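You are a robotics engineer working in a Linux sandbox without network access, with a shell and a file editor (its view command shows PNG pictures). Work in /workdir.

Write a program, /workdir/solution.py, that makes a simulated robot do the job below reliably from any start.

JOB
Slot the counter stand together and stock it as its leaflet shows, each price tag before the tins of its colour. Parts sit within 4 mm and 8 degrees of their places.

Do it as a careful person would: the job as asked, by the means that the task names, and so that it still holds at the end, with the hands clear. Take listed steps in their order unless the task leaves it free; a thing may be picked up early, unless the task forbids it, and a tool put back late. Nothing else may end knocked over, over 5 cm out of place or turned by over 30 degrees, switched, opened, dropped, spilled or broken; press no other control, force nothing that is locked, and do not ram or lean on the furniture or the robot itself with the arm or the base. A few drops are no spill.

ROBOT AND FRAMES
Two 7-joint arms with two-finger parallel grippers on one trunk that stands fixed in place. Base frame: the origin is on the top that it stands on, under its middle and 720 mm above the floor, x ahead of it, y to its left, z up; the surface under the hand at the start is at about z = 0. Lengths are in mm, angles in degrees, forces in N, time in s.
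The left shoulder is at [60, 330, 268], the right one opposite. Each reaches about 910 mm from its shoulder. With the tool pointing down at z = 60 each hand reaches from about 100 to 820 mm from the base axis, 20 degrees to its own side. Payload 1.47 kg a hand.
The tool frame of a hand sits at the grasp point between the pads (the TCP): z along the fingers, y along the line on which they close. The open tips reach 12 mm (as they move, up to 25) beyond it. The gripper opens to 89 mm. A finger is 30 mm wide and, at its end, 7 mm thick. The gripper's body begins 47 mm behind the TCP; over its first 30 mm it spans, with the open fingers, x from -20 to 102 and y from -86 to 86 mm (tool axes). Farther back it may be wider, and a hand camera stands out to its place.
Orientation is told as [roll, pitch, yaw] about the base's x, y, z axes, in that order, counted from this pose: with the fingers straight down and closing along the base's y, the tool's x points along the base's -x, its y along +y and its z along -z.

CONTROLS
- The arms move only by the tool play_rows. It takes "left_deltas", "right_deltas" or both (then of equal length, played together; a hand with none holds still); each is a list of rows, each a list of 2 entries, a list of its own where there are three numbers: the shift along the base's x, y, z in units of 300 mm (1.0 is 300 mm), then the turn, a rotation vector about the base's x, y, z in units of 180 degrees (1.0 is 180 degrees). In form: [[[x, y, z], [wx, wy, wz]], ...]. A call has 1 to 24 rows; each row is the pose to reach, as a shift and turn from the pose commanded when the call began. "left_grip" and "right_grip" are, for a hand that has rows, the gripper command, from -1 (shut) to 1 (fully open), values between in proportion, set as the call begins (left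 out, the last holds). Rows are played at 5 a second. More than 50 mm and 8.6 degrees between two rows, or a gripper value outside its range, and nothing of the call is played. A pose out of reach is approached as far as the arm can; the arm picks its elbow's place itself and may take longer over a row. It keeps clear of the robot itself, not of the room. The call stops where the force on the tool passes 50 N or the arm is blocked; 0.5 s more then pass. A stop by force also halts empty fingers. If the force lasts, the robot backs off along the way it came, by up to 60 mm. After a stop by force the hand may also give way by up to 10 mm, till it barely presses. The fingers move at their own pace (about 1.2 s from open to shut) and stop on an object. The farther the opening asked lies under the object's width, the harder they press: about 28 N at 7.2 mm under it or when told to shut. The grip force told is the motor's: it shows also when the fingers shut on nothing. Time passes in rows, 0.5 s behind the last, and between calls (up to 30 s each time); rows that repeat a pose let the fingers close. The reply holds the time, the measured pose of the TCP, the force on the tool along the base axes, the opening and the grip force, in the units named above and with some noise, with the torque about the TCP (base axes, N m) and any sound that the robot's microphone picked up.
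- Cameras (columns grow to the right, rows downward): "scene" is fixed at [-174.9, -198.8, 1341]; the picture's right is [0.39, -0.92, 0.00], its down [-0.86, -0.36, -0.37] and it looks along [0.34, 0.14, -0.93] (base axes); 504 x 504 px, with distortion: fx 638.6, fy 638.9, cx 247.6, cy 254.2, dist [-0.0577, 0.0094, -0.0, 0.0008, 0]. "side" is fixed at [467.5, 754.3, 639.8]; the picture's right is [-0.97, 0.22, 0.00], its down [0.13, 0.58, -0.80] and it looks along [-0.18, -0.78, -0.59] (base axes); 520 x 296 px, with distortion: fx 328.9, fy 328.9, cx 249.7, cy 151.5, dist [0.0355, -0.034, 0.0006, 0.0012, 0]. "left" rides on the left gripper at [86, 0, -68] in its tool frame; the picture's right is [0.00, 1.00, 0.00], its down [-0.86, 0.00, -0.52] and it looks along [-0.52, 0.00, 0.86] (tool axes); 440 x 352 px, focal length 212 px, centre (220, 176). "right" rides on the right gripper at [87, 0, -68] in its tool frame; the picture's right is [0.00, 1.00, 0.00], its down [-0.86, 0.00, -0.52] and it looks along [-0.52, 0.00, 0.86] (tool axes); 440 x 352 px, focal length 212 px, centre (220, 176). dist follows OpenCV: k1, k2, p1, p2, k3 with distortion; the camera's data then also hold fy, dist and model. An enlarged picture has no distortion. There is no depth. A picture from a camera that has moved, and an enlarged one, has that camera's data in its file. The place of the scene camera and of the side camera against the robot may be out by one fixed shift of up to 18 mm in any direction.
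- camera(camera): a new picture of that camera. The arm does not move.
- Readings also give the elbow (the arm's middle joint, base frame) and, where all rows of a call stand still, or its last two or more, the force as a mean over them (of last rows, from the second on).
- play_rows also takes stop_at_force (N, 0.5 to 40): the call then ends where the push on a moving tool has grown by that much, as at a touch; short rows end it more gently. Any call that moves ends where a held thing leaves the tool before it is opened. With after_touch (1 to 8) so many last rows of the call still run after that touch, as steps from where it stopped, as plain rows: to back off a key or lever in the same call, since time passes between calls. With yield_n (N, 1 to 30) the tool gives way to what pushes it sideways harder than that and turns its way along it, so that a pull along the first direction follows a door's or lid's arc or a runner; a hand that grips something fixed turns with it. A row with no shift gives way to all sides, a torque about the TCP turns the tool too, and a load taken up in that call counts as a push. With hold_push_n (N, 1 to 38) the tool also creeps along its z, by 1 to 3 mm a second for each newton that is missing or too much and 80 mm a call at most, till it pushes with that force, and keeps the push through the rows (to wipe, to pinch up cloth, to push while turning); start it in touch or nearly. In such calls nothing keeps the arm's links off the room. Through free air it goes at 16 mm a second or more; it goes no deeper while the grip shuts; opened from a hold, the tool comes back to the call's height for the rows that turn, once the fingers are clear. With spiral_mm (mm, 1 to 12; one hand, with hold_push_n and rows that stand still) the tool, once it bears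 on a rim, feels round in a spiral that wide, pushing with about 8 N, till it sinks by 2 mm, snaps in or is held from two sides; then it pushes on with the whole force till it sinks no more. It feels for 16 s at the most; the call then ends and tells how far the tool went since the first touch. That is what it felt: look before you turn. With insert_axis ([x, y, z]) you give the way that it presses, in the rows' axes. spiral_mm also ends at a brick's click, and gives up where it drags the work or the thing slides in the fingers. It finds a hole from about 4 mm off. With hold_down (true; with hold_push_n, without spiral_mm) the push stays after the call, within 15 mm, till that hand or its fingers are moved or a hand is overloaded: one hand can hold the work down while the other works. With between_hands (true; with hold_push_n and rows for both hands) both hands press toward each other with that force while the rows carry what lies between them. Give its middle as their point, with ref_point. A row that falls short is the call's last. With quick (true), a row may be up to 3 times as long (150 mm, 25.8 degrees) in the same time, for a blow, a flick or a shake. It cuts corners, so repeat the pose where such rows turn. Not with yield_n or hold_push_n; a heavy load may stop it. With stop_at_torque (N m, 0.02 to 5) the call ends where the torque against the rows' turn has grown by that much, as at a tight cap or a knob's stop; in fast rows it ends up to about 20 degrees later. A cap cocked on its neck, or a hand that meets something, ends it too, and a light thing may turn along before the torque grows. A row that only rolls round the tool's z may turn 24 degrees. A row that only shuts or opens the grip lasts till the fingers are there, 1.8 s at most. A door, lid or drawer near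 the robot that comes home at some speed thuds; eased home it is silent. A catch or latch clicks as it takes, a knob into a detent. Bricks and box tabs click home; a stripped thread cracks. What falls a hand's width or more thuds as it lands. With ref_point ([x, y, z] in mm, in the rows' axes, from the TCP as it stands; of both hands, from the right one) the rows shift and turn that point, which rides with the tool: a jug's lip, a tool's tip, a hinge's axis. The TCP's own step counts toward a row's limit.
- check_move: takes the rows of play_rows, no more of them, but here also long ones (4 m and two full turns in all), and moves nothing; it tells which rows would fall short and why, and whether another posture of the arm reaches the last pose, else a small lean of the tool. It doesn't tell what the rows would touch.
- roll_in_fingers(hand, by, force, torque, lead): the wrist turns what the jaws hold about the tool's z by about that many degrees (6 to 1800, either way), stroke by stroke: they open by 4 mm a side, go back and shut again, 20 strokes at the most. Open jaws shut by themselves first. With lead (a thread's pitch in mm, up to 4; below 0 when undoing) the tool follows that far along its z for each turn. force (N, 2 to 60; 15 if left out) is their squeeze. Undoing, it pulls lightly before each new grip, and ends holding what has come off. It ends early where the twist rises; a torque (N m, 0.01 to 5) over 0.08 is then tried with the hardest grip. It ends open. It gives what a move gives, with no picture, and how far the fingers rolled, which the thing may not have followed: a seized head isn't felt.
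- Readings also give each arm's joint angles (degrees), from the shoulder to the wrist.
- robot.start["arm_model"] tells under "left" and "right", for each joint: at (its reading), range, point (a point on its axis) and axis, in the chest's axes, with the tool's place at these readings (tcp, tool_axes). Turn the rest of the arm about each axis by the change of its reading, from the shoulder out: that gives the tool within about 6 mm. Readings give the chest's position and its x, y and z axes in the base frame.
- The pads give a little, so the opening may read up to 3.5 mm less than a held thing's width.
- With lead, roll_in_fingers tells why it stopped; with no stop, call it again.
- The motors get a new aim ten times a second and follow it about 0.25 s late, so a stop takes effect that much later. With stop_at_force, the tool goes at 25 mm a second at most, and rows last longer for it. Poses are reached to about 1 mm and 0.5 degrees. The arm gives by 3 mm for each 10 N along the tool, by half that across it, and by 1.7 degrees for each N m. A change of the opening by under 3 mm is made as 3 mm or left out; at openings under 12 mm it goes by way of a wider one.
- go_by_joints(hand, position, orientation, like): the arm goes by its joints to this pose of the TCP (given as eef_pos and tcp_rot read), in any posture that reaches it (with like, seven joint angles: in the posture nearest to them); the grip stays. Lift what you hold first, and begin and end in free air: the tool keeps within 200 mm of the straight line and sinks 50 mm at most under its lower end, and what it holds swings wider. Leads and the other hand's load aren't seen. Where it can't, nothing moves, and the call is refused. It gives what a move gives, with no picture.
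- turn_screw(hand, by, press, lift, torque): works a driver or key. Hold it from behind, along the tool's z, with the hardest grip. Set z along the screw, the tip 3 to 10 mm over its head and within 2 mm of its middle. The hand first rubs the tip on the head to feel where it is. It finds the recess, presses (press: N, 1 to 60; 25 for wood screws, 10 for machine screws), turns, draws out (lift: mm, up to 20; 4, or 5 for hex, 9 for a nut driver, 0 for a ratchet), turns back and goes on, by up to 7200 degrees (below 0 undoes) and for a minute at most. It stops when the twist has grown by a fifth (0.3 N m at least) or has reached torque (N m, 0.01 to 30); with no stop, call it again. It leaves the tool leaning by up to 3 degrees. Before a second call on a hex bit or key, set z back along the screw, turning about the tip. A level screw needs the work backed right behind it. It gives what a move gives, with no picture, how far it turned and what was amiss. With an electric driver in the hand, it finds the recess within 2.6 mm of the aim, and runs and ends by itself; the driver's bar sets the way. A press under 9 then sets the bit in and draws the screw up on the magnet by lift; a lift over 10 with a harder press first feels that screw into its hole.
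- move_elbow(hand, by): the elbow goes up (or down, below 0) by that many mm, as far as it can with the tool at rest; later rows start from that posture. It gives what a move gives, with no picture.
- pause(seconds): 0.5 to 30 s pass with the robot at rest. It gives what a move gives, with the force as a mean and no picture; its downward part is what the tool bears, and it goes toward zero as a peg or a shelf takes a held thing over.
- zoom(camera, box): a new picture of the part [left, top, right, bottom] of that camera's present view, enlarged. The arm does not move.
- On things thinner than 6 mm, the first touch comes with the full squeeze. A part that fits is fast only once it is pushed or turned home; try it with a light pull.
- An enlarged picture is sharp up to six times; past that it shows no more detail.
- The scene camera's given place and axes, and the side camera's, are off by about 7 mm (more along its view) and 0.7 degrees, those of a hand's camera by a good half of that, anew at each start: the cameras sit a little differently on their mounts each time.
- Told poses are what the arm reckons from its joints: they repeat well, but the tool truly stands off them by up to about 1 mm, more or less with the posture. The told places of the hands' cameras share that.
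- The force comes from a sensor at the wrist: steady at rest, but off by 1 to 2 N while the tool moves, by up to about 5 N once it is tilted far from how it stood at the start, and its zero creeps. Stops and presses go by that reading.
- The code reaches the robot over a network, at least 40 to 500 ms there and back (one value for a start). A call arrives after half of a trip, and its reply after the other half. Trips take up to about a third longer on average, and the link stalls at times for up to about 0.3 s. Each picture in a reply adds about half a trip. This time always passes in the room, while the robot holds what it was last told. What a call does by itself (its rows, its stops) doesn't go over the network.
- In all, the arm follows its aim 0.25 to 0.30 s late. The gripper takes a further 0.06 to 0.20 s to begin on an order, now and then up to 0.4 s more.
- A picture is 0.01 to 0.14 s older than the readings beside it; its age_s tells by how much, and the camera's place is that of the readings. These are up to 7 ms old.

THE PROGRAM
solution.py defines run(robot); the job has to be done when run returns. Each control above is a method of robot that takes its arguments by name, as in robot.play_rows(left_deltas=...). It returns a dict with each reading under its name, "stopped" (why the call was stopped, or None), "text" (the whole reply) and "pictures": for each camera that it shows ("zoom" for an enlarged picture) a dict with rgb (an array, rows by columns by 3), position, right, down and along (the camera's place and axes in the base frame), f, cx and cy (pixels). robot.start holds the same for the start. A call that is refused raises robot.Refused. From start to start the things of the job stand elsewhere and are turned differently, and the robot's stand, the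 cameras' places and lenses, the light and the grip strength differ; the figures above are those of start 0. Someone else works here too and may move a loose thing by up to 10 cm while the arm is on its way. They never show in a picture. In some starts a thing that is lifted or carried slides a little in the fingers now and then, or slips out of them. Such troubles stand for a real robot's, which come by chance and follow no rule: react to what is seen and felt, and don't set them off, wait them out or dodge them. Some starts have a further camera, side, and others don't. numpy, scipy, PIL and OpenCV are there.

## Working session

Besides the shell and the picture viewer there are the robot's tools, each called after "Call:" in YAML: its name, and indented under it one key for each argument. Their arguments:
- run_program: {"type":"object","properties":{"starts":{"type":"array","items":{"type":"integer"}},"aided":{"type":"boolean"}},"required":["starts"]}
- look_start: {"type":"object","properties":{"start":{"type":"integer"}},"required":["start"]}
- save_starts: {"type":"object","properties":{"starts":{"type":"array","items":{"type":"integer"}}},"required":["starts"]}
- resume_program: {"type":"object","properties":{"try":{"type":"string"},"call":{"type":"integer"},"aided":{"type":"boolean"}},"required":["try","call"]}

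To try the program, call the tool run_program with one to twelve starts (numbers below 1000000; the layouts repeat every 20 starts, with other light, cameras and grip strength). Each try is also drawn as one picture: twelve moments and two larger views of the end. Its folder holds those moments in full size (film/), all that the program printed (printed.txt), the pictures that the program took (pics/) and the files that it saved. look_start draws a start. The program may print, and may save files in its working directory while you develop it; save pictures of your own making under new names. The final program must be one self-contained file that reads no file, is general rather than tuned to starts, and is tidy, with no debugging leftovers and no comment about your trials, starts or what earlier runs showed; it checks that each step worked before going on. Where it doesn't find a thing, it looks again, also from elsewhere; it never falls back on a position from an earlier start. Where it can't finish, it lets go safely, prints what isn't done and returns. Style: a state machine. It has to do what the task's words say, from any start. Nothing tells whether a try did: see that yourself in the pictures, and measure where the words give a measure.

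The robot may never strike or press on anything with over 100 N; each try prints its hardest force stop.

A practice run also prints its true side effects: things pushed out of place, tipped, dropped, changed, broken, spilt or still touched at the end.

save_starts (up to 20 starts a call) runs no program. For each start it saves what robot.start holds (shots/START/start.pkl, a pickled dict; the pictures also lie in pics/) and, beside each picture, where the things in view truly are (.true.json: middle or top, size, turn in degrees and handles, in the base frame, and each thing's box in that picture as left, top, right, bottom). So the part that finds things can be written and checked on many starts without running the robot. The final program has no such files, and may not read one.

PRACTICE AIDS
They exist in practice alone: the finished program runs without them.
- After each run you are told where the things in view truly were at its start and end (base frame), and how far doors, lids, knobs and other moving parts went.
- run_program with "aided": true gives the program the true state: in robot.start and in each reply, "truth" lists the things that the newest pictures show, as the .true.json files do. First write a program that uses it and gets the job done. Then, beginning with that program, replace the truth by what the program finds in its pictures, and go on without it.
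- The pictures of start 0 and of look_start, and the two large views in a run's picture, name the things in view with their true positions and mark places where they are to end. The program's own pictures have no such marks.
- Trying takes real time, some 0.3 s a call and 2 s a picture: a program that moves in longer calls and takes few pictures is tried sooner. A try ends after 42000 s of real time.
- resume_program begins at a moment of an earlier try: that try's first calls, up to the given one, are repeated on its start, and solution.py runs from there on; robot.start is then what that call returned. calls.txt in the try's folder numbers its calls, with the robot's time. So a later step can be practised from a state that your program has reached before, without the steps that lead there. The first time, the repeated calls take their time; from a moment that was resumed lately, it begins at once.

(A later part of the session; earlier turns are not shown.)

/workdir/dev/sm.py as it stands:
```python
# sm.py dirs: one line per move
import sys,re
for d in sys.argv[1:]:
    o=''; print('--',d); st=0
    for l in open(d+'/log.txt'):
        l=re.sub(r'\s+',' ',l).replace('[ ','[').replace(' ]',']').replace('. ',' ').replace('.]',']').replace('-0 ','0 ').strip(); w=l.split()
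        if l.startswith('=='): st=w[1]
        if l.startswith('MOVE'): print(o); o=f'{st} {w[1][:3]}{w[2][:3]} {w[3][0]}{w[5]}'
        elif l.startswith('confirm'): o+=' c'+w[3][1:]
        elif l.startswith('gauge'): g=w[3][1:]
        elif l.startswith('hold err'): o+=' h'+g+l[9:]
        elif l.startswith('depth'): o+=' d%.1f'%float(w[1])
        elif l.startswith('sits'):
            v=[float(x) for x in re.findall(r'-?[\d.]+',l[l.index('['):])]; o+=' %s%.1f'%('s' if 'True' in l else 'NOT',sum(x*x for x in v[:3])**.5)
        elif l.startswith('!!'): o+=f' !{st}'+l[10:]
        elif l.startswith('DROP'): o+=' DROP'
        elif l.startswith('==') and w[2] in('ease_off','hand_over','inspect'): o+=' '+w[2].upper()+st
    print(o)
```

```bash
cd /workdir && cat dev/hook.py | head -150; cat dev/s4.sh dev/raw.sh dev/join.sh; dev/s4.sh 1 | cut -c1-220 | tail -50
```

```text
# ---- development hook
import pickle as _pk, time as _tm, traceback as _tb
_LOG=[]
def note(*a):
    _LOG.append(' '.join(np.array2string(np.asarray(x),precision=1,suppress_small=True,max_line_width=300) if isinstance(x,np.ndarray) else (f'{x:.2f}' if isinstance(x,float) else str(x)) for x in a))
    if _ECHO: print(_LOG[-1])
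_ECHO=False
def support(views, body, bodies):
    """What shares of the body's edges and of its skin the views bear out, and what share they see."""
    edges = np.concatenate([view.match(body, bodies, 0.8)[2] for view in views])
    skin = apply(body.pose, body.shape.skin)
    colour = np.concatenate([view.read(view.likeness(body.colour), skin[view.sees(skin, bodies, body)])
                             for view in views])
    return edges.sum() / max(len(edges), 1), colour.sum() / max(len(colour), 1), len(edges) / len(body.shape.dots)


def _six(p): return np.r_[p[:3,3],Rotation.from_matrix(p[:3,:3]).as_euler('xyz',degrees=True)]
def _pack(r):
    r=dict(r); r['pictures']={k:{**p,'rgb':cv2.imencode('.png',np.asarray(p['rgb']))[1]} for k,p in (r.get('pictures') or {}).items()}; return r
class _Rec:
    def __init__(s,robot): s._r=robot; s.start=robot.start; s.Refused=robot.Refused; s.calls=[('start',{},_pack(robot.start))]
    def __getattr__(s,name):
        def f(**kw):
            try: r=getattr(s._r,name)(**kw)
            except s.Refused as e: s.calls.append((name,kw,str(e))); note('#',len(s.calls)-1,name,'REFUSED',e); raise
            s.calls.append((name,kw,_pack(r)))
            h=kw.get('hand') or ('left' if 'left_deltas' in kw else 'right' if 'right_deltas' in kw else None)
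            if name=='zoom': note('#',len(s.calls)-1,'zoom',kw['camera'],int(r['pictures']['zoom']['f']))
            if h and name!='check_move':
                j=np.array(r[h+'_joint angles'])
                note('#',len(s.calls)-1,name[:4],h[0],'t',r['time_s'],np.array(r[h+'_eef_pos']),np.array(r[h+'_tcp_rot']),'F',np.array(r[h+'_ft_force']),'gap',r[h+'_finger_gap'],j.round().astype(int),('OFF %d'%np.abs(j-kw['like']).max() if 'like' in kw and np.abs(j-kw['like']).max()>4 else ''),(r['stopped'] or '')[:60],*[l for l in r['text'].split('\n') if 'sound' in l or 'heard' in l])
            return r
        return f
_search=search
def search(views,body,*a,**k):
    t=_tm.process_time(); m=_search(views,body,*a,**k); note('search',body.name,len(views),'merit',float(m),_six(body.pose),np.array(support(views,body,[*{*a[0],body}]))*100,'cpu',_tm.process_time()-t); return m
_rpv=read_plan_view
def read_plan_view(v,l,*a):
    r=_rpv(v,l,*a); note('plan view',r[0],float(r[1]),_six(l.pose)); return r
_CELL=[]; _STATES=[]
_ci=Cell.__init__
def _init(s,robot): _ci(s,robot); _CELL.append(s)
Cell.__init__=_init
def snap(label):
    c=_CELL[-1]; _STATES.append((label,len(getattr(c.robot,'calls',[])),{n:(k.pose,k.cast) for n,k in c.cameras.items()},[(b.name,None if b.own_pose is None else b.pose,b.base is not None) for b in c.bodies]))
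def _wrap_state(name):
    f=getattr(Job,name)
    def g(s):
        snap(name); _keep(s,name); m=s.move; note('==',len(_STATES)-1,name,'t',s.cell.readings['time_s'],m.part.name if m and name not in('choose','inspect') else '')
        try: r=f(s)
        except Setback as e: note('!! SETBACK',e); raise
        except ValueError as e: note('!! SETBACK VALUEERROR',_tb.format_exc()); raise
        m=s.move
        if name=='choose' and r is State.REACH: note('MOVE',m.part.name,m.arm.hand,'cost',int(m.cost),_six(m.part.pose),'->',m.seat.name if m.seat else _six(m.goal),'grip',_six(m.grip@DOWN))
        if name=='aim': note('hold err',_six(m.grip@m.arm.hold))
        if name in('press','set_down'): note('depth',float((m.part.pose-m.goal)[2,3]))
        return r
    setattr(Job,name,g)
for _s in State:
    if _s.value: _wrap_state(_s.value)
_gauge=Layout.gauge
def _gauge2(s,v,part,*a): r=_gauge(s,v,part,*a); note('  gauge',part.name,float(r),len(v)); return r
Layout.gauge=_gauge2
_sits=Job.sits
def _sits2(s,part,seat): r=_sits(s,part,seat); (r or __import__('sys')._getframe(2).f_code.co_name!='<genexpr>') and note('sits',part.name,r,_six(inv(s.layout.foot.pose@seat.pose)@part.pose)); return r
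Job.sits=_sits2
_climb=climb
def climb(views,body,bodies,*a):
    import sys
    p=body.pose; m=_climb(views,body,bodies,*a); who=sys._getframe(1).f_code.co_name
    if who not in('search','gauge'): note(' ',who+'0'*(who=='gauge'),body.name,float(m),_six(inv(p)@body.pose),(np.array(support(views,body,bodies))*100).astype(int))
    return m
import io as _io
_NAMED={k:v for k,v in list(globals().items()) if isinstance(v,Shape) or (isinstance(v,type) and v.__module__==Job.__module__)}
_NAMED.update({'CROSS'+k:v for k,v in CROSS.items()}); _NAMED.update({'State.'+k.name:k for k in State})
_IDS={id(v):k for k,v in _NAMED.items()}
def _plain(x,memo):
    if id(x) in _IDS: return ('N',_IDS[id(x)])
    if isinstance(x,(list,tuple,set)): return ('L',type(x),[_plain(y,memo) for y in x])
    if isinstance(x,dict): return ('D',[(_plain(k,memo),_plain(v,memo)) for k,v in x.items() if not(isinstance(k,str) and k=='pictures')])
    if id(type(x)) in _IDS:
        if id(x) not in memo:
            memo[id(x)]=None
            memo[id(x)]=(_IDS[id(type(x))],{k:_plain(v,memo) for k,v in vars(x).items() if k not in('robot','overview','rgb','maps','edge_maps','crests','chroma','brightness','slopes','screens')})
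        return ('O',id(x))
    return ('V',x)
def _keep(job,name):
    memo={}; top=_plain(job,memo); _JOBS.append((name,_BASE+len(job.cell.robot.calls)-1,_pk.dumps((top,memo))))
def _revive(blob,robot):
    top,memo=_pk.loads(blob); objs={k:object.__new__(_NAMED[v[0]]) for k,v in memo.items()}
    def f(x): return _NAMED[x[1]] if x[0]=='N' else x[1](map(f,x[2])) if x[0]=='L' else {f(k):f(v) for k,v in x[1]} if x[0]=='D' else objs[x[1]] if x[0]=='O' else x[1]
    for k,v in memo.items(): vars(objs[k]).update({a:f(b) for a,b in v[1].items()})
    job=f(top); job.cell.robot=robot; job.cell.margin=1; job.planner and setattr(job.planner,'askew',False); job.layout and setattr(job.layout,'overview',[]); _CELL.append(job.cell); return job
_JOBS=[]; _BASE=0; _RESUME=None; _DROPS={}; _STOP=None; _MORE=1
class _Halt(BaseException): pass
_carry=Job.carry
def _carry2(s):
    """_DROPS: name -> list of shares of the way at which the fingers open"""
    m=s.move; arm=m.arm
    if _DROPS and m.seat:
        share=_DROPS.pop(0)
        if isinstance(share,tuple):
            tools=pose_of(share[:3])@yaws(share[3]+span(180,10)[np.argsort(np.abs(span(180,10)))])@pose_of(turn=share[4:7])@DOWN; J=posture(arm.hand,tools); J=J[~np.isnan(J[:,0])]
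            arm.travel(J[arm.rooms(J,True).min(0)>15][0]); note('DROP',m.part.name,_six(m.part.pose)); arm.set_gap(m.width+20); arm.set_gap(0); raise Setback('dropped')
        if share is not None:
            follow=Arm.follow
            def part_way(a,way):
                if a is not arm: return follow(a,way)
                t=share*(len(way)-1); k=min(int(t),len(way)-2); follow(a,np.vstack([way[:k+1],way[k]+(t-k)*(way[k+1]-way[k])]))
                note('DROP',m.part.name,_six(m.part.pose)); a.set_gap(m.width+12); a.set_gap(0); raise Setback('dropped')
            Arm.follow=part_way
            try: s.hover(m.goal,inv(arm.hold))
            finally: Arm.follow=follow
    return _carry(s)
Job.carry=_carry2
_choose=Job.choose
def _choose2(s):
    if _STOP is not None and sum(x.part is not None for x in s.seats)>=_STOP: snap('choose'); _keep(s,'choose'); raise _Halt
    return _choose(s)
Job.choose=_choose2
def run(robot):
    rec=_Rec(robot)
    try:
        if _RESUME:
            j,code=_RESUME[min(_RESUME,key=lambda t:abs(t-robot.start['time_s']))]; exec(code+f';_BASE={j[1]}',globals()); job=_revive(j[2],rec)
            if _MORE: globals()['_STOP']=sum(x.part is not None for x in job.seats)+_MORE
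            job.setbacks=0; job.run(State(j[0]))
        else: Job(rec).run()
    except _Halt: pass
    except Exception: note(_tb.format_exc()); print(_tb.format_exc()[-700:])
    finally:
        import resource; note('rss',resource.getrusage(0).ru_maxrss//1000,'cpu',int(_tm.process_time()))
        snap('end'); _pk.dump(_STATES,open('states.pkl','wb')); _pk.dump(_JOBS,open('jobs.pkl','wb'))
        open('log.txt','w').write('\n'.join(_LOG)+'\n'); b=_pk.dumps(rec.calls)
        for k in range(0,len(b),35000000): open('calls.pkl'+('.%d'%(k//35000000))*(len(b)>35000000),'wb').write(b[k:k+35000000])
#!/bin/bash
# s4.sh [n]: only the moves with something amiss
cd /workdir; D=$(ls -d runs/*|tail -${1:-3}); dev/join.sh $D >/dev/null 2>&1
python3 dev/sm.py $D | sed 's/\[[^]]*\]//g; s/ s[01]\.[0-9]//g' | grep -E '^--|!|NOT|EASE|HAND|[ch]\.[0-3]| s[2-9]' | cut -c1-220 | paste -sd'|' | sed 's/|--/\n--/g' | tr -s ' '; date; df -h /workdir | tail -1
#!/bin/bash
# raw.sh dir from to: all notes but zooms and joint moves
awk "/^== $2 /,/^== $3 /" $1/log.txt | grep -v 'zoom\|^search' | grep -v '^# [0-9]* go_b.*\] *\(OFF [0-9]*\)\? *$' | sed 's/\[ */[/g; s/ *\]/]/g; s/\. / /g; s/\.\]/]/g; s/stopped in row.*the for.*/STOP/; s/ t [0-9.]*//; s/\(gap [0-9.]*\) \[[^]]*\]/\1/; s/ play//' | tr -s ' ' | cut -c1-${4:-150}
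#!/bin/bash
for d in "$@"; do [ -f $d/calls.pkl ] || cat $d/calls.pkl.? > $d/calls.pkl; done
-- runs/061_start312|19 sidboa l51 c.68 h.75 d0.4 NOT2.7|36 heaboa l25 c.51 !40 go_by_joints was refused: it found no way there; nothing moved !43 go_by_joints was refused: it found no way there; nothing moved h.59 d0.4|
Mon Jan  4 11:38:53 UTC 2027
/dev/vda        252G  7.2G   74G   9% /
```

```bash
cd /workdir && grep -n "SETBACK\|MOVE" runs/061_start312/log.txt | cut -c1-230 | tr -s ' '; grep -n "^==" runs/061_start312/log.txt | sed -n 60,125p | awk '{printf "%s:%s ",$2,$3}'
```

```text
153:MOVE side board left cost 28 [316.2 281.3 65. -0.1 0. -95.3] -> side board grip [ 11. 0. 20.1 0. 0. -180. ]
202:MOVE header board left cost 76 [404. 273.2 85.6 0. 0. -95.2] -> [413.9 380.8 85.7 0. 0. -95.2] grip [ 0. 0. 64.6 0. 0. 0. ]
231:MOVE side board left cost 51 [360.1 277.3 65. -0.2 0. -95.3] -> side board grip [ 56. 0. 40.1 0. 0. -180. ]
281:MOVE side board right cost 28 [439. -34.8 71.3 0.7 1.5 88.9] -> side board grip [ 11. 0. 20.1 0. 0. -180. ]
317:MOVE header board left cost 25 [413.1 378.8 85.2 0.1 -0. -95.3] -> header board grip [ 0. 0. 64.6 0. 0. 0. ]
352:!! SETBACK go_by_joints was refused: it found no way there; nothing moved
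390:!! SETBACK go_by_joints was refused: it found no way there; nothing moved
447:MOVE middle board right cost 36 [272.2 285.4 31.7 -0.2 -0.1 -95.2] -> middle board grip [ 0. 0. 25.6 0. 0. 0. ]
498:MOVE front board right cost 60 [228.3 289.4 28.1 -0.2 -0.1 -95.2] -> front board grip [ 0. 0. 28.1 0. 0. 0. ]
546:MOVE strawberry tag right cost 78 [ 201.3 -338. 25.4 -0.5 -0.1 -93.4] -> strawberry tag grip [ 7.2 0. 21.9 -0. -50. 180. ]
596:MOVE vanilla tin right cost 38 [ 277.4 -189.7 51.7 -0.1 -0.1 -90. ] -> [ 280. -495. 47.5 0. 0. -90. ] grip [ 0. 0. 32.4 0. 0. -72. ]
630:MOVE pandan tag left cost 27 [ 210.3 -185.8 25.5 -0.1 -0.1 -93.3] -> pandan tag grip [ 0. 0. 10.8 0. 0. -180. ]
682:MOVE vanilla tag right cost 58 [ 205.6 -261.8 25.4 -1.1 -0. -93.3] -> vanilla tag grip [-14.6 0. 21.4 0. -30. 0. ]
745:MOVE strawberry tin left cost 67 [ 272.9 -265.8 51.6 -0. -0.1 -90. ] -> strawberry tin grip [ -0.2 -0.3 39.2 0. 18. -126. ]
830:MOVE pandan tin right cost 86 [ 352.6 -193.9 51.5 -0.1 0.1 -90. ] -> pandan tin grip [ 0. 0.2 36.7 0. 9. -90. ]
869:!! SETBACK the pandan tin is not seen in the fingers
904:!! SETBACK the pandan tin is not seen in the fingers
966:MOVE vanilla tin right cost 92 [ 280. -495.5 47.1 -0.5 -0.1 -90. ] -> vanilla tin grip [ 0. 0.2 36.7 0. 9. -90. ]
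1016:!! SETBACK the vanilla tin is not seen in the fingers
1109:MOVE strawberry tin right cost 62 [ 343.8 -346.3 51.2 -0.1 0. -90. ] -> strawberry tin grip [ 0.2 -0.7 42.6 0. -9. 108. ]
1152:MOVE pandan tin left cost 78 [ 255.5 -340.1 51.3 -0. 0.1 -90. ] -> pandan tin grip [ 0. 0. 34.4 0. 0. 126. ]
1199:MOVE vanilla tin left cost 90 [ 348.2 -270.1 51.4 0.2 -0. -90. ] -> vanilla tin grip [ 0. 0.2 36.7 -0. -9. 90. ]
59:check 60:choose 61:reach 62:grasp 63:carry 64:aim 65:lower 66:press 67:release 68:check 69:choose 70:reach 71:grasp 72:carry 73:aim 74:lower 75:press 76:release 77:check 78:choose 79:reach 80:grasp 81:carry 82:set_down 83:release 84:check 85:choose 86:reach 87:grasp 88:carry 89:aim 90:lower 91:press 92:release 93:check 94:choose 95:reach 96:grasp 97:carry 98:aim 99:lower 100:press 101:ease_off 102:aim 103:lower 104:press 105:release 106:check 107:choose 108:reach 109:grasp 110:carry 111:aim 112:lower 113:press 114:release 115:check 116:choose 117:reach 118:grasp 119:carry 120:aim 121:recover 122:carry 123:aim 124:recover 
```

```bash
cd /workdir && dev/raw.sh runs/061_start312 80 85; dev/raw.sh runs/061_start312 118 143; cat dev/rv.py
```

```text
== 80 grasp vanilla tin
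# 480 r [276.4 -190.1 128.6] [0.2 -0.1 -161.9] F [-0.1 0.1 0.1] gap 53.20 
# 481 r [276.8 -190 84.1] [0.2 0 -161.9] F [0.5 0.2 0.5] gap 53.20 
# 482 r [276.6 -190 84] [0.2 0 -161.9] F [0.3 0.2 0.5] gap 44.40 
# 483 r [276.8 -189.9 107.9] [0.2 0 -161.9] F [0.4 0.1 -0.6] gap 44.40 
# 484 r [276.8 -189.8 138.9] [0.2 0 -161.9] F [0.1 0.6 -0.4] gap 44.40 
== 81 carry vanilla tin
== 82 set_down vanilla tin
# 491 r [279.9 -495 103.8] [0.1 0.2 -161.9] F [0.6 0.4 -0.2] gap 44.40 
# 492 r [280.4 -495.3 79.9] [0.1 0.1 -161.9] F [0.1 0.2 0.6] gap 44.40 STOP
depth -0.03
== 83 release vanilla tin
# 493 r [280.4 -495.3 79.8] [0.1 0.1 -161.9] F [0.4 0.1 0.4] gap 53.20 
# 494 r [280.2 -495.2 124.8] [0.1 0.2 -161.9] F [0.5 0.6 0.1] gap 53.20 
== 84 check vanilla tin
 confirm vanilla tin 0.54 [0.5 -0 -0.4 -0.5 -0.1 0] [95 63 97]
# 497 r [279.6 -494.6 344.8] [0.1 0.2 -161.9] F [0.1 0.3 0] gap 53.20 
# 498 r [279.2 -494.6 364.6] [0.1 0.2 -161.9] F [0.3 0.2 0.2] gap 53.20 
== 85 choose 
== 118 grasp pandan tin
# 678 r [350.7 -194 132.3] [0.1 9.1 -179.9] F [0.2 0.4 0.3] gap 49.20 
# 679 r [351 -193.5 87.2] [0.2 9 -179.9] F [0.3 -0.1 0.3] gap 49.20 
# 680 r [351 -193.4 87.5] [0.1 9.1 -179.9] F [0.4 0 0.5] gap 44.40 
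# 681 r [350.6 -193.3 111.5] [0.1 9.1 -179.9] F [0.3 0.3 -0.7] gap 44.40 
# 682 r [350.5 -193.7 142.6] [0.1 9.1 -179.9] F [0.3 0.2 -0.6] gap 44.40 
== 119 carry pandan tin
== 120 aim pandan tin
# 688 r [334.5 -1.9 210.7] [-0.2 9.1 -91.4] F [0.4 0.3 -0.7] gap 44.40 
# 689 r [334.4 -1.3 146.4] [-0.2 9.1 -91.4] F [0.2 0.6 -0.2] gap 44.40 
 gauge pandan tin 0.22 3
!! SETBACK the pandan tin is not seen in the fingers
== 121 recover pandan tin
# 708 r [334.6 -1.9 327.3] [-0.2 9.2 -91.4] F [0.5 0.3 -1.1] gap 44.40 
== 122 carry pandan tin
== 123 aim pandan tin
# 712 r [334.5 -0.8 210.6] [-0.2 9.1 -91.4] F [0.8 0.3 -0.3] gap 44.40 
# 713 r [334.2 -1.5 146.7] [-0.2 9.1 -91.4] F [0.7 0.6 -0.7] gap 44.40 
 gauge pandan tin 0.00 3
!! SETBACK the pandan tin is not seen in the fingers
== 124 recover pandan tin
== 125 carry pandan tin
== 126 aim pandan tin
# 757 r [335.1 -1.2 210.4] [0.1 8.9 -91.1] F [0.4 0.6 -0.6] gap 44.00 
# 758 r [334.9 -1.5 147.1] [0.1 8.9 -91.1] F [0.3 0.4 -0.9] gap 44.00 
 gauge pandan tin 0.43 3
hold err [-3.4 8.9 -11.6 -3.9 -0.5 -3.2]
== 127 lower pandan tin
# 785 r [335.3 -1.1 158.2] [0.1 8.9 -91.1] F [0.6 1 -1] gap 44.00 
# 786 r [340.4 -12.9 152.2] [-0.4 12.7 -88.4] F [0.5 1 -0.7] gap 44.00 
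# 787 r [340.9 -12.9 144.2] [-0.4 12.7 -88.4] F [0.6 0.7 -1] gap 44.00 
== 128 press pandan tin
# 788 r [338.4 -12.3 137] [-0.7 13.1 -88.3] F [-1 2.1 -0.3] gap 44.00 STOP
depth -2.76
== 129 release pandan tin
# 789 r [339.9 -13.5 137.8] [-0.1 13 -88.2] F [0.5 0.5 0.1] gap 49.20 
# 790 r [339.8 -13.3 182.5] [-0.1 13 -88.1] F [0.8 0.9 -0.3] gap 49.20 
== 130 check pandan tin
 gauge pandan tin 0.48 2
sits pandan tin True [0.2 -0.1 -0.7 0.8 0.6 0]
# 795 r [341.1 -14 263.7] [0.3 12.6 -88.1] F [0.6 0.6 0.1] gap 49.20 
== 131 choose 
MOVE vanilla tin right cost 92 [280 -495.5 47.1 -0.5 -0.1 -90] -> vanilla tin grip [0 0.2 36.7 0 9 -90]
== 132 reach vanilla tin
 confirm vanilla tin 0.46 [-0.6 0.2 0 0.3 0.1 0] [94 50 95]
== 133 grasp vanilla tin
# 808 r [280.3 -494 128.7] [0 9.1 -179.8] F [-0.1 0.2 -0.2] gap 49.20 
# 809 r [280.6 -494 84.1] [0 9.1 -179.8] F [0.5 0.4 0.1] gap 49.20 
# 810 r [280.8 -494.3 84.5] [0 9.1 -179.8] F [0.5 0.2 0.3] gap 44.40 
# 811 r [280.4 -495 108.4] [0 9.1 -179.8] F [0.7 0 -0.7] gap 44.40 
# 812 r [280.3 -494.7 138.8] [0.1 9.1 -179.8] F [0 0 -0.2] gap 44.40 
== 134 carry vanilla tin
== 135 aim vanilla tin
# 823 r [397.3 -2.3 210] [-0.1 9.1 -91.3] F [0.7 0.9 -0.5] gap 44.40 
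# 824 r [396.5 -2.4 146.1] [-0.1 9.1 -91.3] F [0.7 0.7 -0.4] gap 44.40 
 gauge vanilla tin 0.00 3
!! SETBACK the vanilla tin is not seen in the fingers
== 136 recover vanilla tin
== 137 carry vanilla tin
== 138 aim vanilla tin
# 854 r [396.5 -2.4 210.9] [-0.3 9 -91.4] F [0.5 0.4 -0.5] gap 44.40 
# 855 r [396.2 -2.8 146.6] [-0.3 9 -91.4] F [0.7 0.8 -0.9] gap 44.40 
 gauge vanilla tin 0.40 3
hold err [-0 0.8 0.4 0.5 -0 0]
== 139 lower vanilla tin
# 889 r [396.5 -3.2 140.2] [0 8.6 -91.4] F [0.8 0.2 -0.4] gap 44.40 
# 890 r [396.7 -3 132.8] [0 8.6 -91.4] F [0.7 0.5 -0.3] gap 44.40 
== 140 press vanilla tin
# 891 r [396.9 -2.6 129.4] [0 8.6 -91.3] F [0.4 0.9 0.2] gap 44.40 STOP
depth 0.90
== 141 release vanilla tin
# 892 r [396.3 -2.9 129.4] [0 8.6 -91.4] F [0.8 0.7 0] gap 49.20 
# 893 r [397.7 -3.3 173.4] [0 8.6 -91.4] F [0.6 0.7 -0.2] gap 49.20 
== 142 check vanilla tin
 gauge vanilla tin 0.54 3
sits vanilla tin True [-0.7 0.1 0.3 0.2 -0 0.1]
# 930 r [397.5 -3.4 273.5] [0.1 8.7 -91.4] F [0.5 0.6 0.1] gap 49.20 
== 143 choose 
# revive(dir,state) -> job, views of that run by (local) call number; uses the hook's notes
exec(open('/workdir/dev/lib.py').read()); exec(open('/workdir/dev/hook.py').read()); _ECHO=True; six=_six
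def unpack(r):
    r=dict(r); r['pictures']={k:{**p,'rgb':cv2.imdecode(p['rgb'],-1)} for k,p in r['pictures'].items()}; return r
def revive(d,state):
    job=_revive(pickle.load(open(d+'/jobs.pkl','rb'))[state][2],None); cell=job.cell; cell.call=lambda *a,**k:None; at=dict(cell.readings); V={}; st=None
    for i,(name,kw,r) in enumerate(pickle.load(open(d+'/calls.pkl','rb'))):
        if isinstance(r,str): continue
        cell.readings.update(r)
        if name!='zoom': st=None; continue
        if st is None or st.camera.name!=kw['camera']: st=cell.station(kw['camera'])
        V[i]=(st,r)
    class Lazy(dict):
        def __getitem__(s,k):
            v=dict.__getitem__(s,k)
            if isinstance(v,tuple): v=s[k]=View(v[0],unpack(v[1])['pictures']['zoom'])
            return v
    cell.readings=at; return job,cell,job.layout,Lazy(V)
def show(views,shown,bodies,w=520,n=3,crop=None): stack([overlay(v,shown,bodies,w,crop=crop) for v in views],min(n,len(views)),'/workdir/my/m.png')
import re
def zooms(d,state):
    S=pickle.load(open(d+'/states.pkl','rb')); C=pickle.load(open(d+'/calls.pkl','rb'))
    return [i for i in range(S[state][1],S[state+1][1]) if C[i][0]=='zoom']
```

```bash
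cd /workdir && cat src/40_vision.py
```

```text
# ------------------------------------------------------------------ vision

# Under white light: log(red / green) and log(blue / green), the share of both that is
# left in glare, and the greatest brightness against the table's.
COLOURS = {"strawberry": (0.95, -0.17, 0.3, 2), "pandan": (-1.2, -0.03, 0.17, 2), "vanilla": (0.12, -0.38, 0.6, 2),
           "red": (1.4, -0.2, 0.3, 1), "brown": (0.45, -0.25, 0.6, 0.6), "orange": (0.62, -1.0, 0.65, 2),
           "cream": (0.14, -0.32, 0.45, 2), "wood": (0.27, -0.6, 0.65, 1.2), "grey": (0, 0, 0.65, 0.55),
           "blue": (-0.2, 1.1, 0.5, 1), "paper": (0.02, -0.1, 0.65, 2)}
RIVALS = {"cream": (0.2, -0.33)}  # the tint of lit wood comes near that colour
ANY_WAY = np.ones(6)
ANY_TURN = pose_of(turn=Rotation.random(600, 0).as_rotvec(degrees=True))


def told_pose(picture):
    return frame(picture["position"], picture["down"], picture["along"])


class Camera:
    """A camera; `pose` is how it truly sits against its told place."""

    def __init__(self, name, picture):
        self.name, self.pose, self.cast = name, np.eye(4), np.zeros(2)
        self.whole = View(Station(self, told_pose(picture)), picture)
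        self.balance(self.whole)

    def balance(self, view):
        """Learn the colour cast from the bright, pale parts of a wide view."""
        pale = (view.brightness > 0.6) & (norm(view.chroma) < 0.4)
        if pale.any():
            self.cast = np.median(view.chroma[pale], axis=0)


class Station:
    """Where a camera stood for one or more views, and what parts of the robot were in the way."""

    def __init__(self, camera, pose, screens=()):
        self.camera, self.pose, self.screens = camera, pose, list(screens)


class View:
    """A picture, and how things in the model show in it."""

    def __init__(self, station, picture):
        self.station, self.camera = station, station.camera
        self.focal, self.centre = picture["f"], np.array([picture["cx"], picture["cy"]]) - 0.5
        self.rgb = cv2.GaussianBlur(np.asarray(picture["rgb"], np.float32), (0, 0), 0.7)
        self.size = np.array(self.rgb.shape[1::-1])
        self.maps, self.edge_maps = {}, {}

    @property
    def eye(self):
        return self.station.pose @ self.camera.pose

    def pixels(self, points):
        local = apply(inv(self.eye), points.reshape(-1, 3)).reshape(points.shape)
        return self.centre + local[..., :2] * (self.focal / np.maximum(local[..., 2:], 1))

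    def rays(self, pixels):
        """Directions through the pixels, in the camera's axes."""
        return np.column_stack([(pixels - self.centre) / self.focal, np.ones(len(pixels))])

    def pixel_size(self, points):
        return np.maximum(apply(inv(self.eye), points)[..., 2], 20) / self.focal

    def read(self, image, points):
        """The image's values where the points show; zero outside it."""
        back = inv(self.eye)
        across, down, depth = back[:3, :3] @ points.reshape(-1, 3).T + back[:3, 3:]
        scale = self.focal / np.maximum(depth, 1)
        column, row = across * scale + self.centre[0] + 0.5, down * scale + self.centre[1] + 0.5
        inside = np.flatnonzero((column > 0) & (column < self.size[0]) & (row > 0) & (row < self.size[1]))
        values = np.zeros(depth.shape + image.shape[2:], np.float32)
        values[inside] = image[row[inside].astype(int), column[inside].astype(int)]
        return values.reshape(points.shape[:-1] + image.shape[2:])

    def sees(self, points, bodies, own=None):
        pixels = self.pixels(points)
        seen = ((pixels > 3) & (pixels < self.size - 4)).all(-1)
        for body in [*bodies, *self.station.screens]:
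            if seen.any():
                seen[seen] = ~body.hides(self.eye[:3, 3], points[seen], -0.3 if body is own else 1.2)
        return seen

    # colours

    @cached_property
    def chroma(self):
        logs = np.log(self.rgb + 6)
        return logs[..., ::2] - logs[..., 1:2]

    @cached_property
    def brightness(self):
        return self.rgb.max(-1) / max(np.percentile(self.rgb[::4, ::4].max(-1), 90), 1)

    def off_tint(self, tint, palest):
        """For each pixel, how far it is from that tint, be it paler or deeper; 1 is the usual spread."""
        chroma = self.chroma - self.camera.cast
        depth = np.clip(chroma @ tint / max(np.dot(tint, tint), 1e-6), palest, 2.2)
        return norm(chroma - depth[..., None] * tint) / (0.07 + 0.17 * depth * max(norm(tint), 0.3))

    def likeness(self, colour):
        """For each pixel, from 0 to 1, how well it has that colour, in light or in shade."""
        if colour not in self.maps:
            *tint, palest, brightest = COLOURS[colour]
            likeness = (self.brightness < brightest) / (1 + self.off_tint(tint, palest) ** 4)
            if colour in RIVALS:
                likeness *= 1 - 0.8 / (1 + (2.5 * self.off_tint(RIVALS[colour], 1)) ** 4)
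            self.maps[colour] = np.float32(likeness)
        return self.maps[colour]

    def beside(self, colour):
        """For each pixel, how much an edge there speaks for a thing of that colour."""
        if ("beside", colour) not in self.maps:
            near = cv2.dilate(cv2.blur(self.likeness(colour), (3, 3)), np.ones((7, 7)))
            self.maps["beside", colour] = np.minimum(0.3 + near, 1)
        return self.maps["beside", colour]

    # edges

    @cached_property
    def slopes(self):
        """The squared colour gradient, with its direction as a doubled angle, against the grain."""
        across, down = cv2.Sobel(self.rgb, -1, 1, 0) / 8, cv2.Sobel(self.rgb, -1, 0, 1) / 8
        slopes = np.dstack([(across**2 - down**2).sum(-1), 2 * (across * down).sum(-1)])
        return slopes / np.float32(np.clip(8 * np.percentile(norm(slopes[::3, ::3]), 35), 0.8, 12))

    @cached_property
    def crests(self):
        power = norm(self.slopes)
        return self.slopes * ((power / (cv2.dilate(power, np.ones((3, 3))) + 1e-6)) ** 3 / (power + 2))[..., None]

    def edge_map(self, colour, blur):
        """Thin edges by that colour, with their directions, spread over about `blur` pixels."""
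        blur = 1.5 ** max(round(np.log(blur) / np.log(1.5)), 0)
        if (colour, blur) not in self.edge_maps:
            self.edge_maps = {key: edges for key, edges in self.edge_maps.items() if key[0] == colour}
            crests = self.crests * self.beside(colour)[..., None]
            spread = cv2.GaussianBlur(crests, (0, 0), blur) * np.float32(1.8 * blur)
            self.edge_maps[colour, blur] = np.float16(spread / np.maximum(norm(spread), 1)[..., None])
        return self.edge_maps[colour, blur]

    def outline(self, body, bodies):
        """The body's edge points in sight, their directions (camera axes) and normals in the picture."""
        into_view = inv(self.eye) @ body.pose
        dots, ways = body.shape.edges(inv(into_view)[:3, 3])
        ways = ways @ into_view[:3, :3].T
        planes = np.cross(unit(apply(into_view, dots)), ways)
        kept = (norm(planes) > 0.2) & self.sees(apply(body.pose, dots), bodies, body)
        return dots[kept], ways[kept], unit(planes[kept, :2])

    def match(self, body, bodies, reach):
        """Edge points of the body, the sight plane of the picture's edge by each, and where there is one."""
        dots, ways, normals = self.outline(body, bodies)
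        if not len(dots):
            return dots, ways, np.zeros(0, bool)
        points = apply(body.pose, dots)
        pixels, reach = self.pixels(points), np.clip(reach / self.pixel_size(points), 1.5, 40)[:, None]
        steps = span(np.ceil(reach.max()) + 1, 1)
        spots = np.float32(pixels[:, None] + steps[:, None] * normals[:, None])
        slopes = cv2.remap(self.slopes, spots, None, cv2.INTER_CUBIC)
        strength = np.sqrt(np.maximum(2 * (slopes * doubled(normals)[:, None]).sum(-1) - norm(slopes), 0))
        before, at, after = strength[:, :-2], strength[:, 1:-1], strength[:, 2:]
        offsets = steps[1:-1] + 0.5 * (after - before) / np.maximum(2 * at - before - after, 1e-6)
        merit = ((at >= before) & (at > after) & (at > 1) & (np.abs(offsets) < reach)) * at / (at + 2)
        merit *= cv2.remap(self.beside(body.colour), spots[:, 1:-1], None, cv2.INTER_LINEAR)
        merit /= 1 + 2 * (offsets / reach) ** 2
        offset = np.take_along_axis(offsets, merit.argmax(-1)[:, None], -1)
        return dots, unit(np.cross(self.rays(pixels + offset * normals), ways)), merit.max(-1) > 0


def doubled(normals):
    return np.stack([normals[..., 0] ** 2 - normals[..., 1] ** 2, 2 * normals[..., 0] * normals[..., 1]], -1)


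def thinned(count, most):
    """Indices of at most so many of `count` items, evenly spread."""
    return np.linspace(0, count - 1, min(count, most)).astype(int)


def best_of(results):
    """The (merit, pose) with the highest merit."""
    return max(results, key=lambda result: result[0])


def leverage(pose, points, normals):
    """How far a shift or turn of the pose, in its own axes, moves the points along the normals."""
    moments = np.radians(np.cross(points - pose[:3, 3], normals))
    return np.hstack([normals @ pose[:3, :3], moments @ pose[:3, :3]])


def fit(views, shown, bodies, play, reaches=(2.5, 1.5, 1, 0.7)):
    """Move things until the edges of the `shown` bodies lie on those in the views.

    `play` gives, for each body, view or camera that may move, how far it may well
    be off in each of its own six directions.
    """
    things = list(play)
    starts, scale = [thing.pose for thing in things], np.concatenate([play[thing] for thing in things])
    state = np.zeros(len(scale))
    for reach in reaches:
        matches = [(view, body, *view.match(body, bodies, reach)) for view in views for body in shown]
        for _ in range(4):
            stiffness, pull = np.eye(len(state)), -state
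            for view, body, dots, planes, found in matches:
                points, normals = apply(body.pose, dots[found]), planes[found] @ view.eye[:3, :3].T
                misses, grain = ((points - view.eye[:3, 3]) * normals).sum(-1), view.pixel_size(points)
                rows = np.zeros((len(points), len(things), 6))
                for index, thing in enumerate(things):
                    if thing is (body if body in play else body.base):
                        rows[:, index] = leverage(thing.pose, points, normals)
                    elif thing in (view.station, view.camera):
                        rows[:, index] = -leverage(view.eye, points, normals)
                rows = rows.reshape(len(points), len(state)) * scale
                weights = (1 + (misses / np.maximum(0.6 * reach, grain)) ** 2) ** -2 / (0.5 + 2 * grain**2)
                stiffness, pull = stiffness + rows.T * weights @ rows, pull - rows.T @ (weights * misses)
            state = state + np.linalg.solve(stiffness, pull)
            for thing, start, step in zip(things, starts, (state * scale).reshape(-1, 6)):
                thing.pose = start @ pose_of(step[:3], step[3:])


def evidence(views, body, bodies, poses, blur):
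    """How well the edges, and how well the colour, bear out each of the poses near the body's own."""
    total, weight = np.zeros((2, len(poses))), 0.1
    for view in views:
        dots, _, normals = view.outline(body, bodies)
        skin = body.shape.skin[view.sees(apply(body.pose, body.shape.skin), bodies, body)]
        if len(dots) and len(skin):
            some, share = thinned(len(dots), 200), min(4 * len(dots) / len(body.shape.dots), 1)
            edges = view.edge_map(body.colour, blur / view.pixel_size(body.place))
            edges = view.read(edges, apply(poses, dots[some]))
            colour = view.read(view.likeness(body.colour), apply(poses, skin[thinned(len(skin), 80)]))
            total += share * np.array([(edges * doubled(normals[some])).sum(-1).mean(-1), colour.mean(-1)])
            weight += share
    return total / weight


def merit_of(views, body, bodies):
    """From 0 to 1, how plainly the views show the body where the model has it."""
    return np.sqrt(max(evidence(views, body, bodies, body.pose[None], 0.6).prod(), 0))


def upside_down(views, tin, bodies):
    """Whether the model has the tin's coloured lid where the views show its bare bottom."""
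    votes = 0
    for view, end in itertools.product(views, (-1, 1)):
        points = apply(tin.pose, circle(0, 0, end * TIN_HEIGHT / 2, TIN_RADIUS / 2))
        if angle(view.eye[:3, 3] - points[0], end * tin.pose[:3, 2]) < 75:
            votes += end * (view.read(view.likeness(tin.colour), points[view.sees(points, bodies, tin)]) - 0.2).sum()
    return votes < -2


def share_in_sight(views, body, bodies):
    return sum(len(view.outline(body, bodies)[0]) for view in views) / len(body.shape.dots)


def scan(views, body, bodies, poses, blur):
    """Put the body in the one of the poses that best suits the views."""
    body.pose = poses[evidence(views, body, bodies, poses, blur).mean(0).argmax()]


def shunt(views, board, bodies, play):
    """Shift a board along its length if its ends and slots show there; its long edges fit anywhere."""
    start, shifts = board.pose, span(100, 1)
    views = [view for view in views if abs(unit(view.eye[:3, 3] - board.place) @ start[:3, 1]) > 0.25]
    edges = evidence(views, board, bodies, start @ pose_of(np.outer(shifts, X)), 0.7)[0]
    peaks = edges[4:-4] - np.maximum(edges[:-8], edges[8:])
    shift = shifts[4 + peaks.argmax()]
    if peaks.max() > 0.012 and abs(shift) > 1.5:
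        before = merit_of(views, board, bodies)
        board.pose = start @ pose_of(shift * X)
        fit(views, [board], bodies, {board: play / 2}, (2, 1))
        if merit_of(views, board, bodies) < before + 0.01:
            board.pose = start


def climb(views, body, bodies, play, rounds=6):
    """Move the body, within about its play, to where it best suits the views; returns its merit there."""
    chance, size = np.random.default_rng(0), norm(body.shape.high - body.shape.low) / 2
    start, state = body.pose, np.zeros(6)
    for turn in range(rounds):
        states = state + chance.normal(size=(300, 6)) * np.linspace(0, 1, 300)[:, None] ** 0.6 * 0.62**turn
        poses = start @ pose_of(*np.split(states * play, 2, axis=1))
        blur = max(0.3 * 0.62**turn * max(*play[:3], size * np.radians(max(play[3:]))), 0.5)
        best = (evidence(views, body, bodies, poses, blur).mean(0) - 0.002 * (states**2) @ (play > 0)).argmax()
        body.pose, state = poses[best], states[best]
    fit(views, [body], bodies, {body: play / 2}, (2, 1))
    if body.shape in CROSS.values():
        shunt(views, body, bodies, play)
    return merit_of(views, body, bodies)


def open_pixels(view, body, bodies, height):
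    """1 for each pixel where the body could show at that height, and not be taken for a like one."""
    others = [other for other in bodies if other is not body]
    alike = [other for other in others if other.colour and (other.shape is not RACK or body.shape in (TIN, TAG))
             and norm(np.subtract(COLOURS[other.colour], COLOURS[body.colour])[:2]) < 0.5
             and (other.colour == "grey") == (body.colour == "grey")]
    columns, rows = (np.arange(1.5, size, 4) for size in view.size)
    eye, rays = view.eye[:3, 3], view.rays(grid(rows, columns)[:, ::-1]) @ view.eye[:3, :3].T
    rays *= (height - eye[2]) / np.minimum(rays[:, 2:], -0.1)
    free = view.sees(eye + rays, others)
    for other in alike:
        free &= ~other.hides(eye, eye + 2 * rays, 2)
    return cv2.resize(np.float32(free).reshape(len(rows), -1), tuple(view.size), interpolation=cv2.INTER_NEAREST)


def search(views, body, bodies, places, turns, play, tries=4, sunk=5):
    """Put the body where it best suits the views, from among the places and turns; returns its merit.

    It may seem to be `sunk` so far into the table or into other things.
    """
    shape, chance, others = body.shape, np.random.default_rng(0), [other for other in bodies if other is not body]
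    marks, some = shape.skin[thinned(len(shape.skin), 40)], thinned(len(shape.dots), 90)
    masks = [open_pixels(view, body, bodies, places[:, 2].mean() + 2) for view in views]
    maps = [np.dstack([mask * view.likeness(body.colour), mask]) for view, mask in zip(views, masks)]

    def coloured(points):
        hits, counts = sum(view.read(image, points).mean(-2) for view, image in zip(views, maps)).T
        return hits / (counts + 0.5)

    def buried(poses):
        points = apply(poses, marks)
        return (np.min([points[..., 2], *(other.distance(points, 0) for other in others)], 0) < -sunk).mean(-1)

    def rated(poses):
        dots, ends = apply(poses, shape.dots[some]), apply(poses, shape.dots[some] + shape.ways[some])
        hits = counts = 0
        for view, mask in zip(views, masks):
            edges = view.edge_map(body.colour, 0.35 * max(play[:3]) / view.pixel_size(dots[0, 0])) * mask[..., None]
            hits -= (view.read(edges, dots) * doubled(unit(view.pixels(ends) - view.pixels(dots)))).sum(-1).mean(-1)
            counts += view.read(mask, dots).mean(-1)
        return coloured(apply(poses, marks)) + 1.5 * hits / (counts + 0.5) - 3 * buried(poses)

    cloud = chance.permutation(apply(turns, marks).reshape(-1, 3))[:32]
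    places = places[np.argsort(-coloured(places[:, None] + 0.8 * cloud))[:max(16000 // len(turns), 100)]]
    poses = paired(pose_of(places), turns)
    poses = poses[np.argsort(-coloured(apply(poses, marks)))[:5000]]
    scores, results = rated(poses), []
    for turn, count in enumerate((300, 200, 150, 100, 60, 40, 30, 20) if turns is ANY_TURN else ()):
        steps = chance.normal(size=(count, 3000 // count, 6)) * play * 0.85**turn
        steps[:, 0] = 0
        poses = poses[np.argsort(-scores)[:count], None] @ pose_of(steps[..., :3], steps[..., 3:])
        scores = rated(poses.reshape(-1, 4, 4)).reshape(count, -1)
        poses, scores = poses[range(count), scores.argmax(-1)], scores.max(-1)
    spots, sidesteps = apply(poses, marks), pose_of(play[:3] * grid(span(4, 0.4), span(3, 0.4), [0]))
    for last in [False] * tries + [True]:
        body.pose = best_of(results)[1] if last else poses[scores.argmax()]
        if last:
            scan(views, body, [*others, body], body.pose @ sidesteps, 0.3 * play[1])
        scores[norm(spots - spots[scores.argmax()]).mean(-1) < 2 * max(play[:3])] = -1
        merit = climb(views, body, [*others, body], play) - 2 * buried(body.pose)
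        taken = any(other.colour == body.colour and other.distance(body.place[None])[0] < 3 for other in others)
        results.append((0 if taken else merit, body.pose))
    merit, body.pose = best_of(results)
    return merit


def read_plan_view(views, leaflet, bodies, poses):
    """Put the leaflet where its picture from above shows best; returns the flavours' order and a score."""
    def spots(xs, ys):
        return apply(poses @ PLAN_VIEW, PLAN_SCALE * grid(xs, ys, [0]))

    discs, dark = spots((-RING_X, 0, RING_X), (-RING_Y, RING_Y)), spots((-93, -31, 31, 93), (-78, -48, 18, 48, 80))
    tints, darkness, weight = 0, 0, 0.3
    for view in views:
        seen = view.read(open_pixels(view, leaflet, bodies, 45), discs).min(-1)
        likeness = np.dstack([cv2.blur(view.likeness(flavour), (3, 3)) for flavour in FLAVOURS])
        tints = tints + seen[:, None, None] * view.read(likeness, discs)
        darkness = darkness + seen * (view.read(view.brightness, dark) < 0.5).mean(-1)
        weight = weight + seen
    columns = (tints / weight[:, None, None]).reshape(-1, 3, 2, 3).min(2)
    orders = list(itertools.permutations(range(3)))
    scores = np.array([(columns[:, range(3), order].prod(-1) * darkness / weight) ** 0.25 for order in orders])
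    order, best = np.unravel_index(scores.argmax(), scores.shape)
    leaflet.pose = poses[best]
    return [FLAVOURS[index] for index in orders[order]], scores.max()
```

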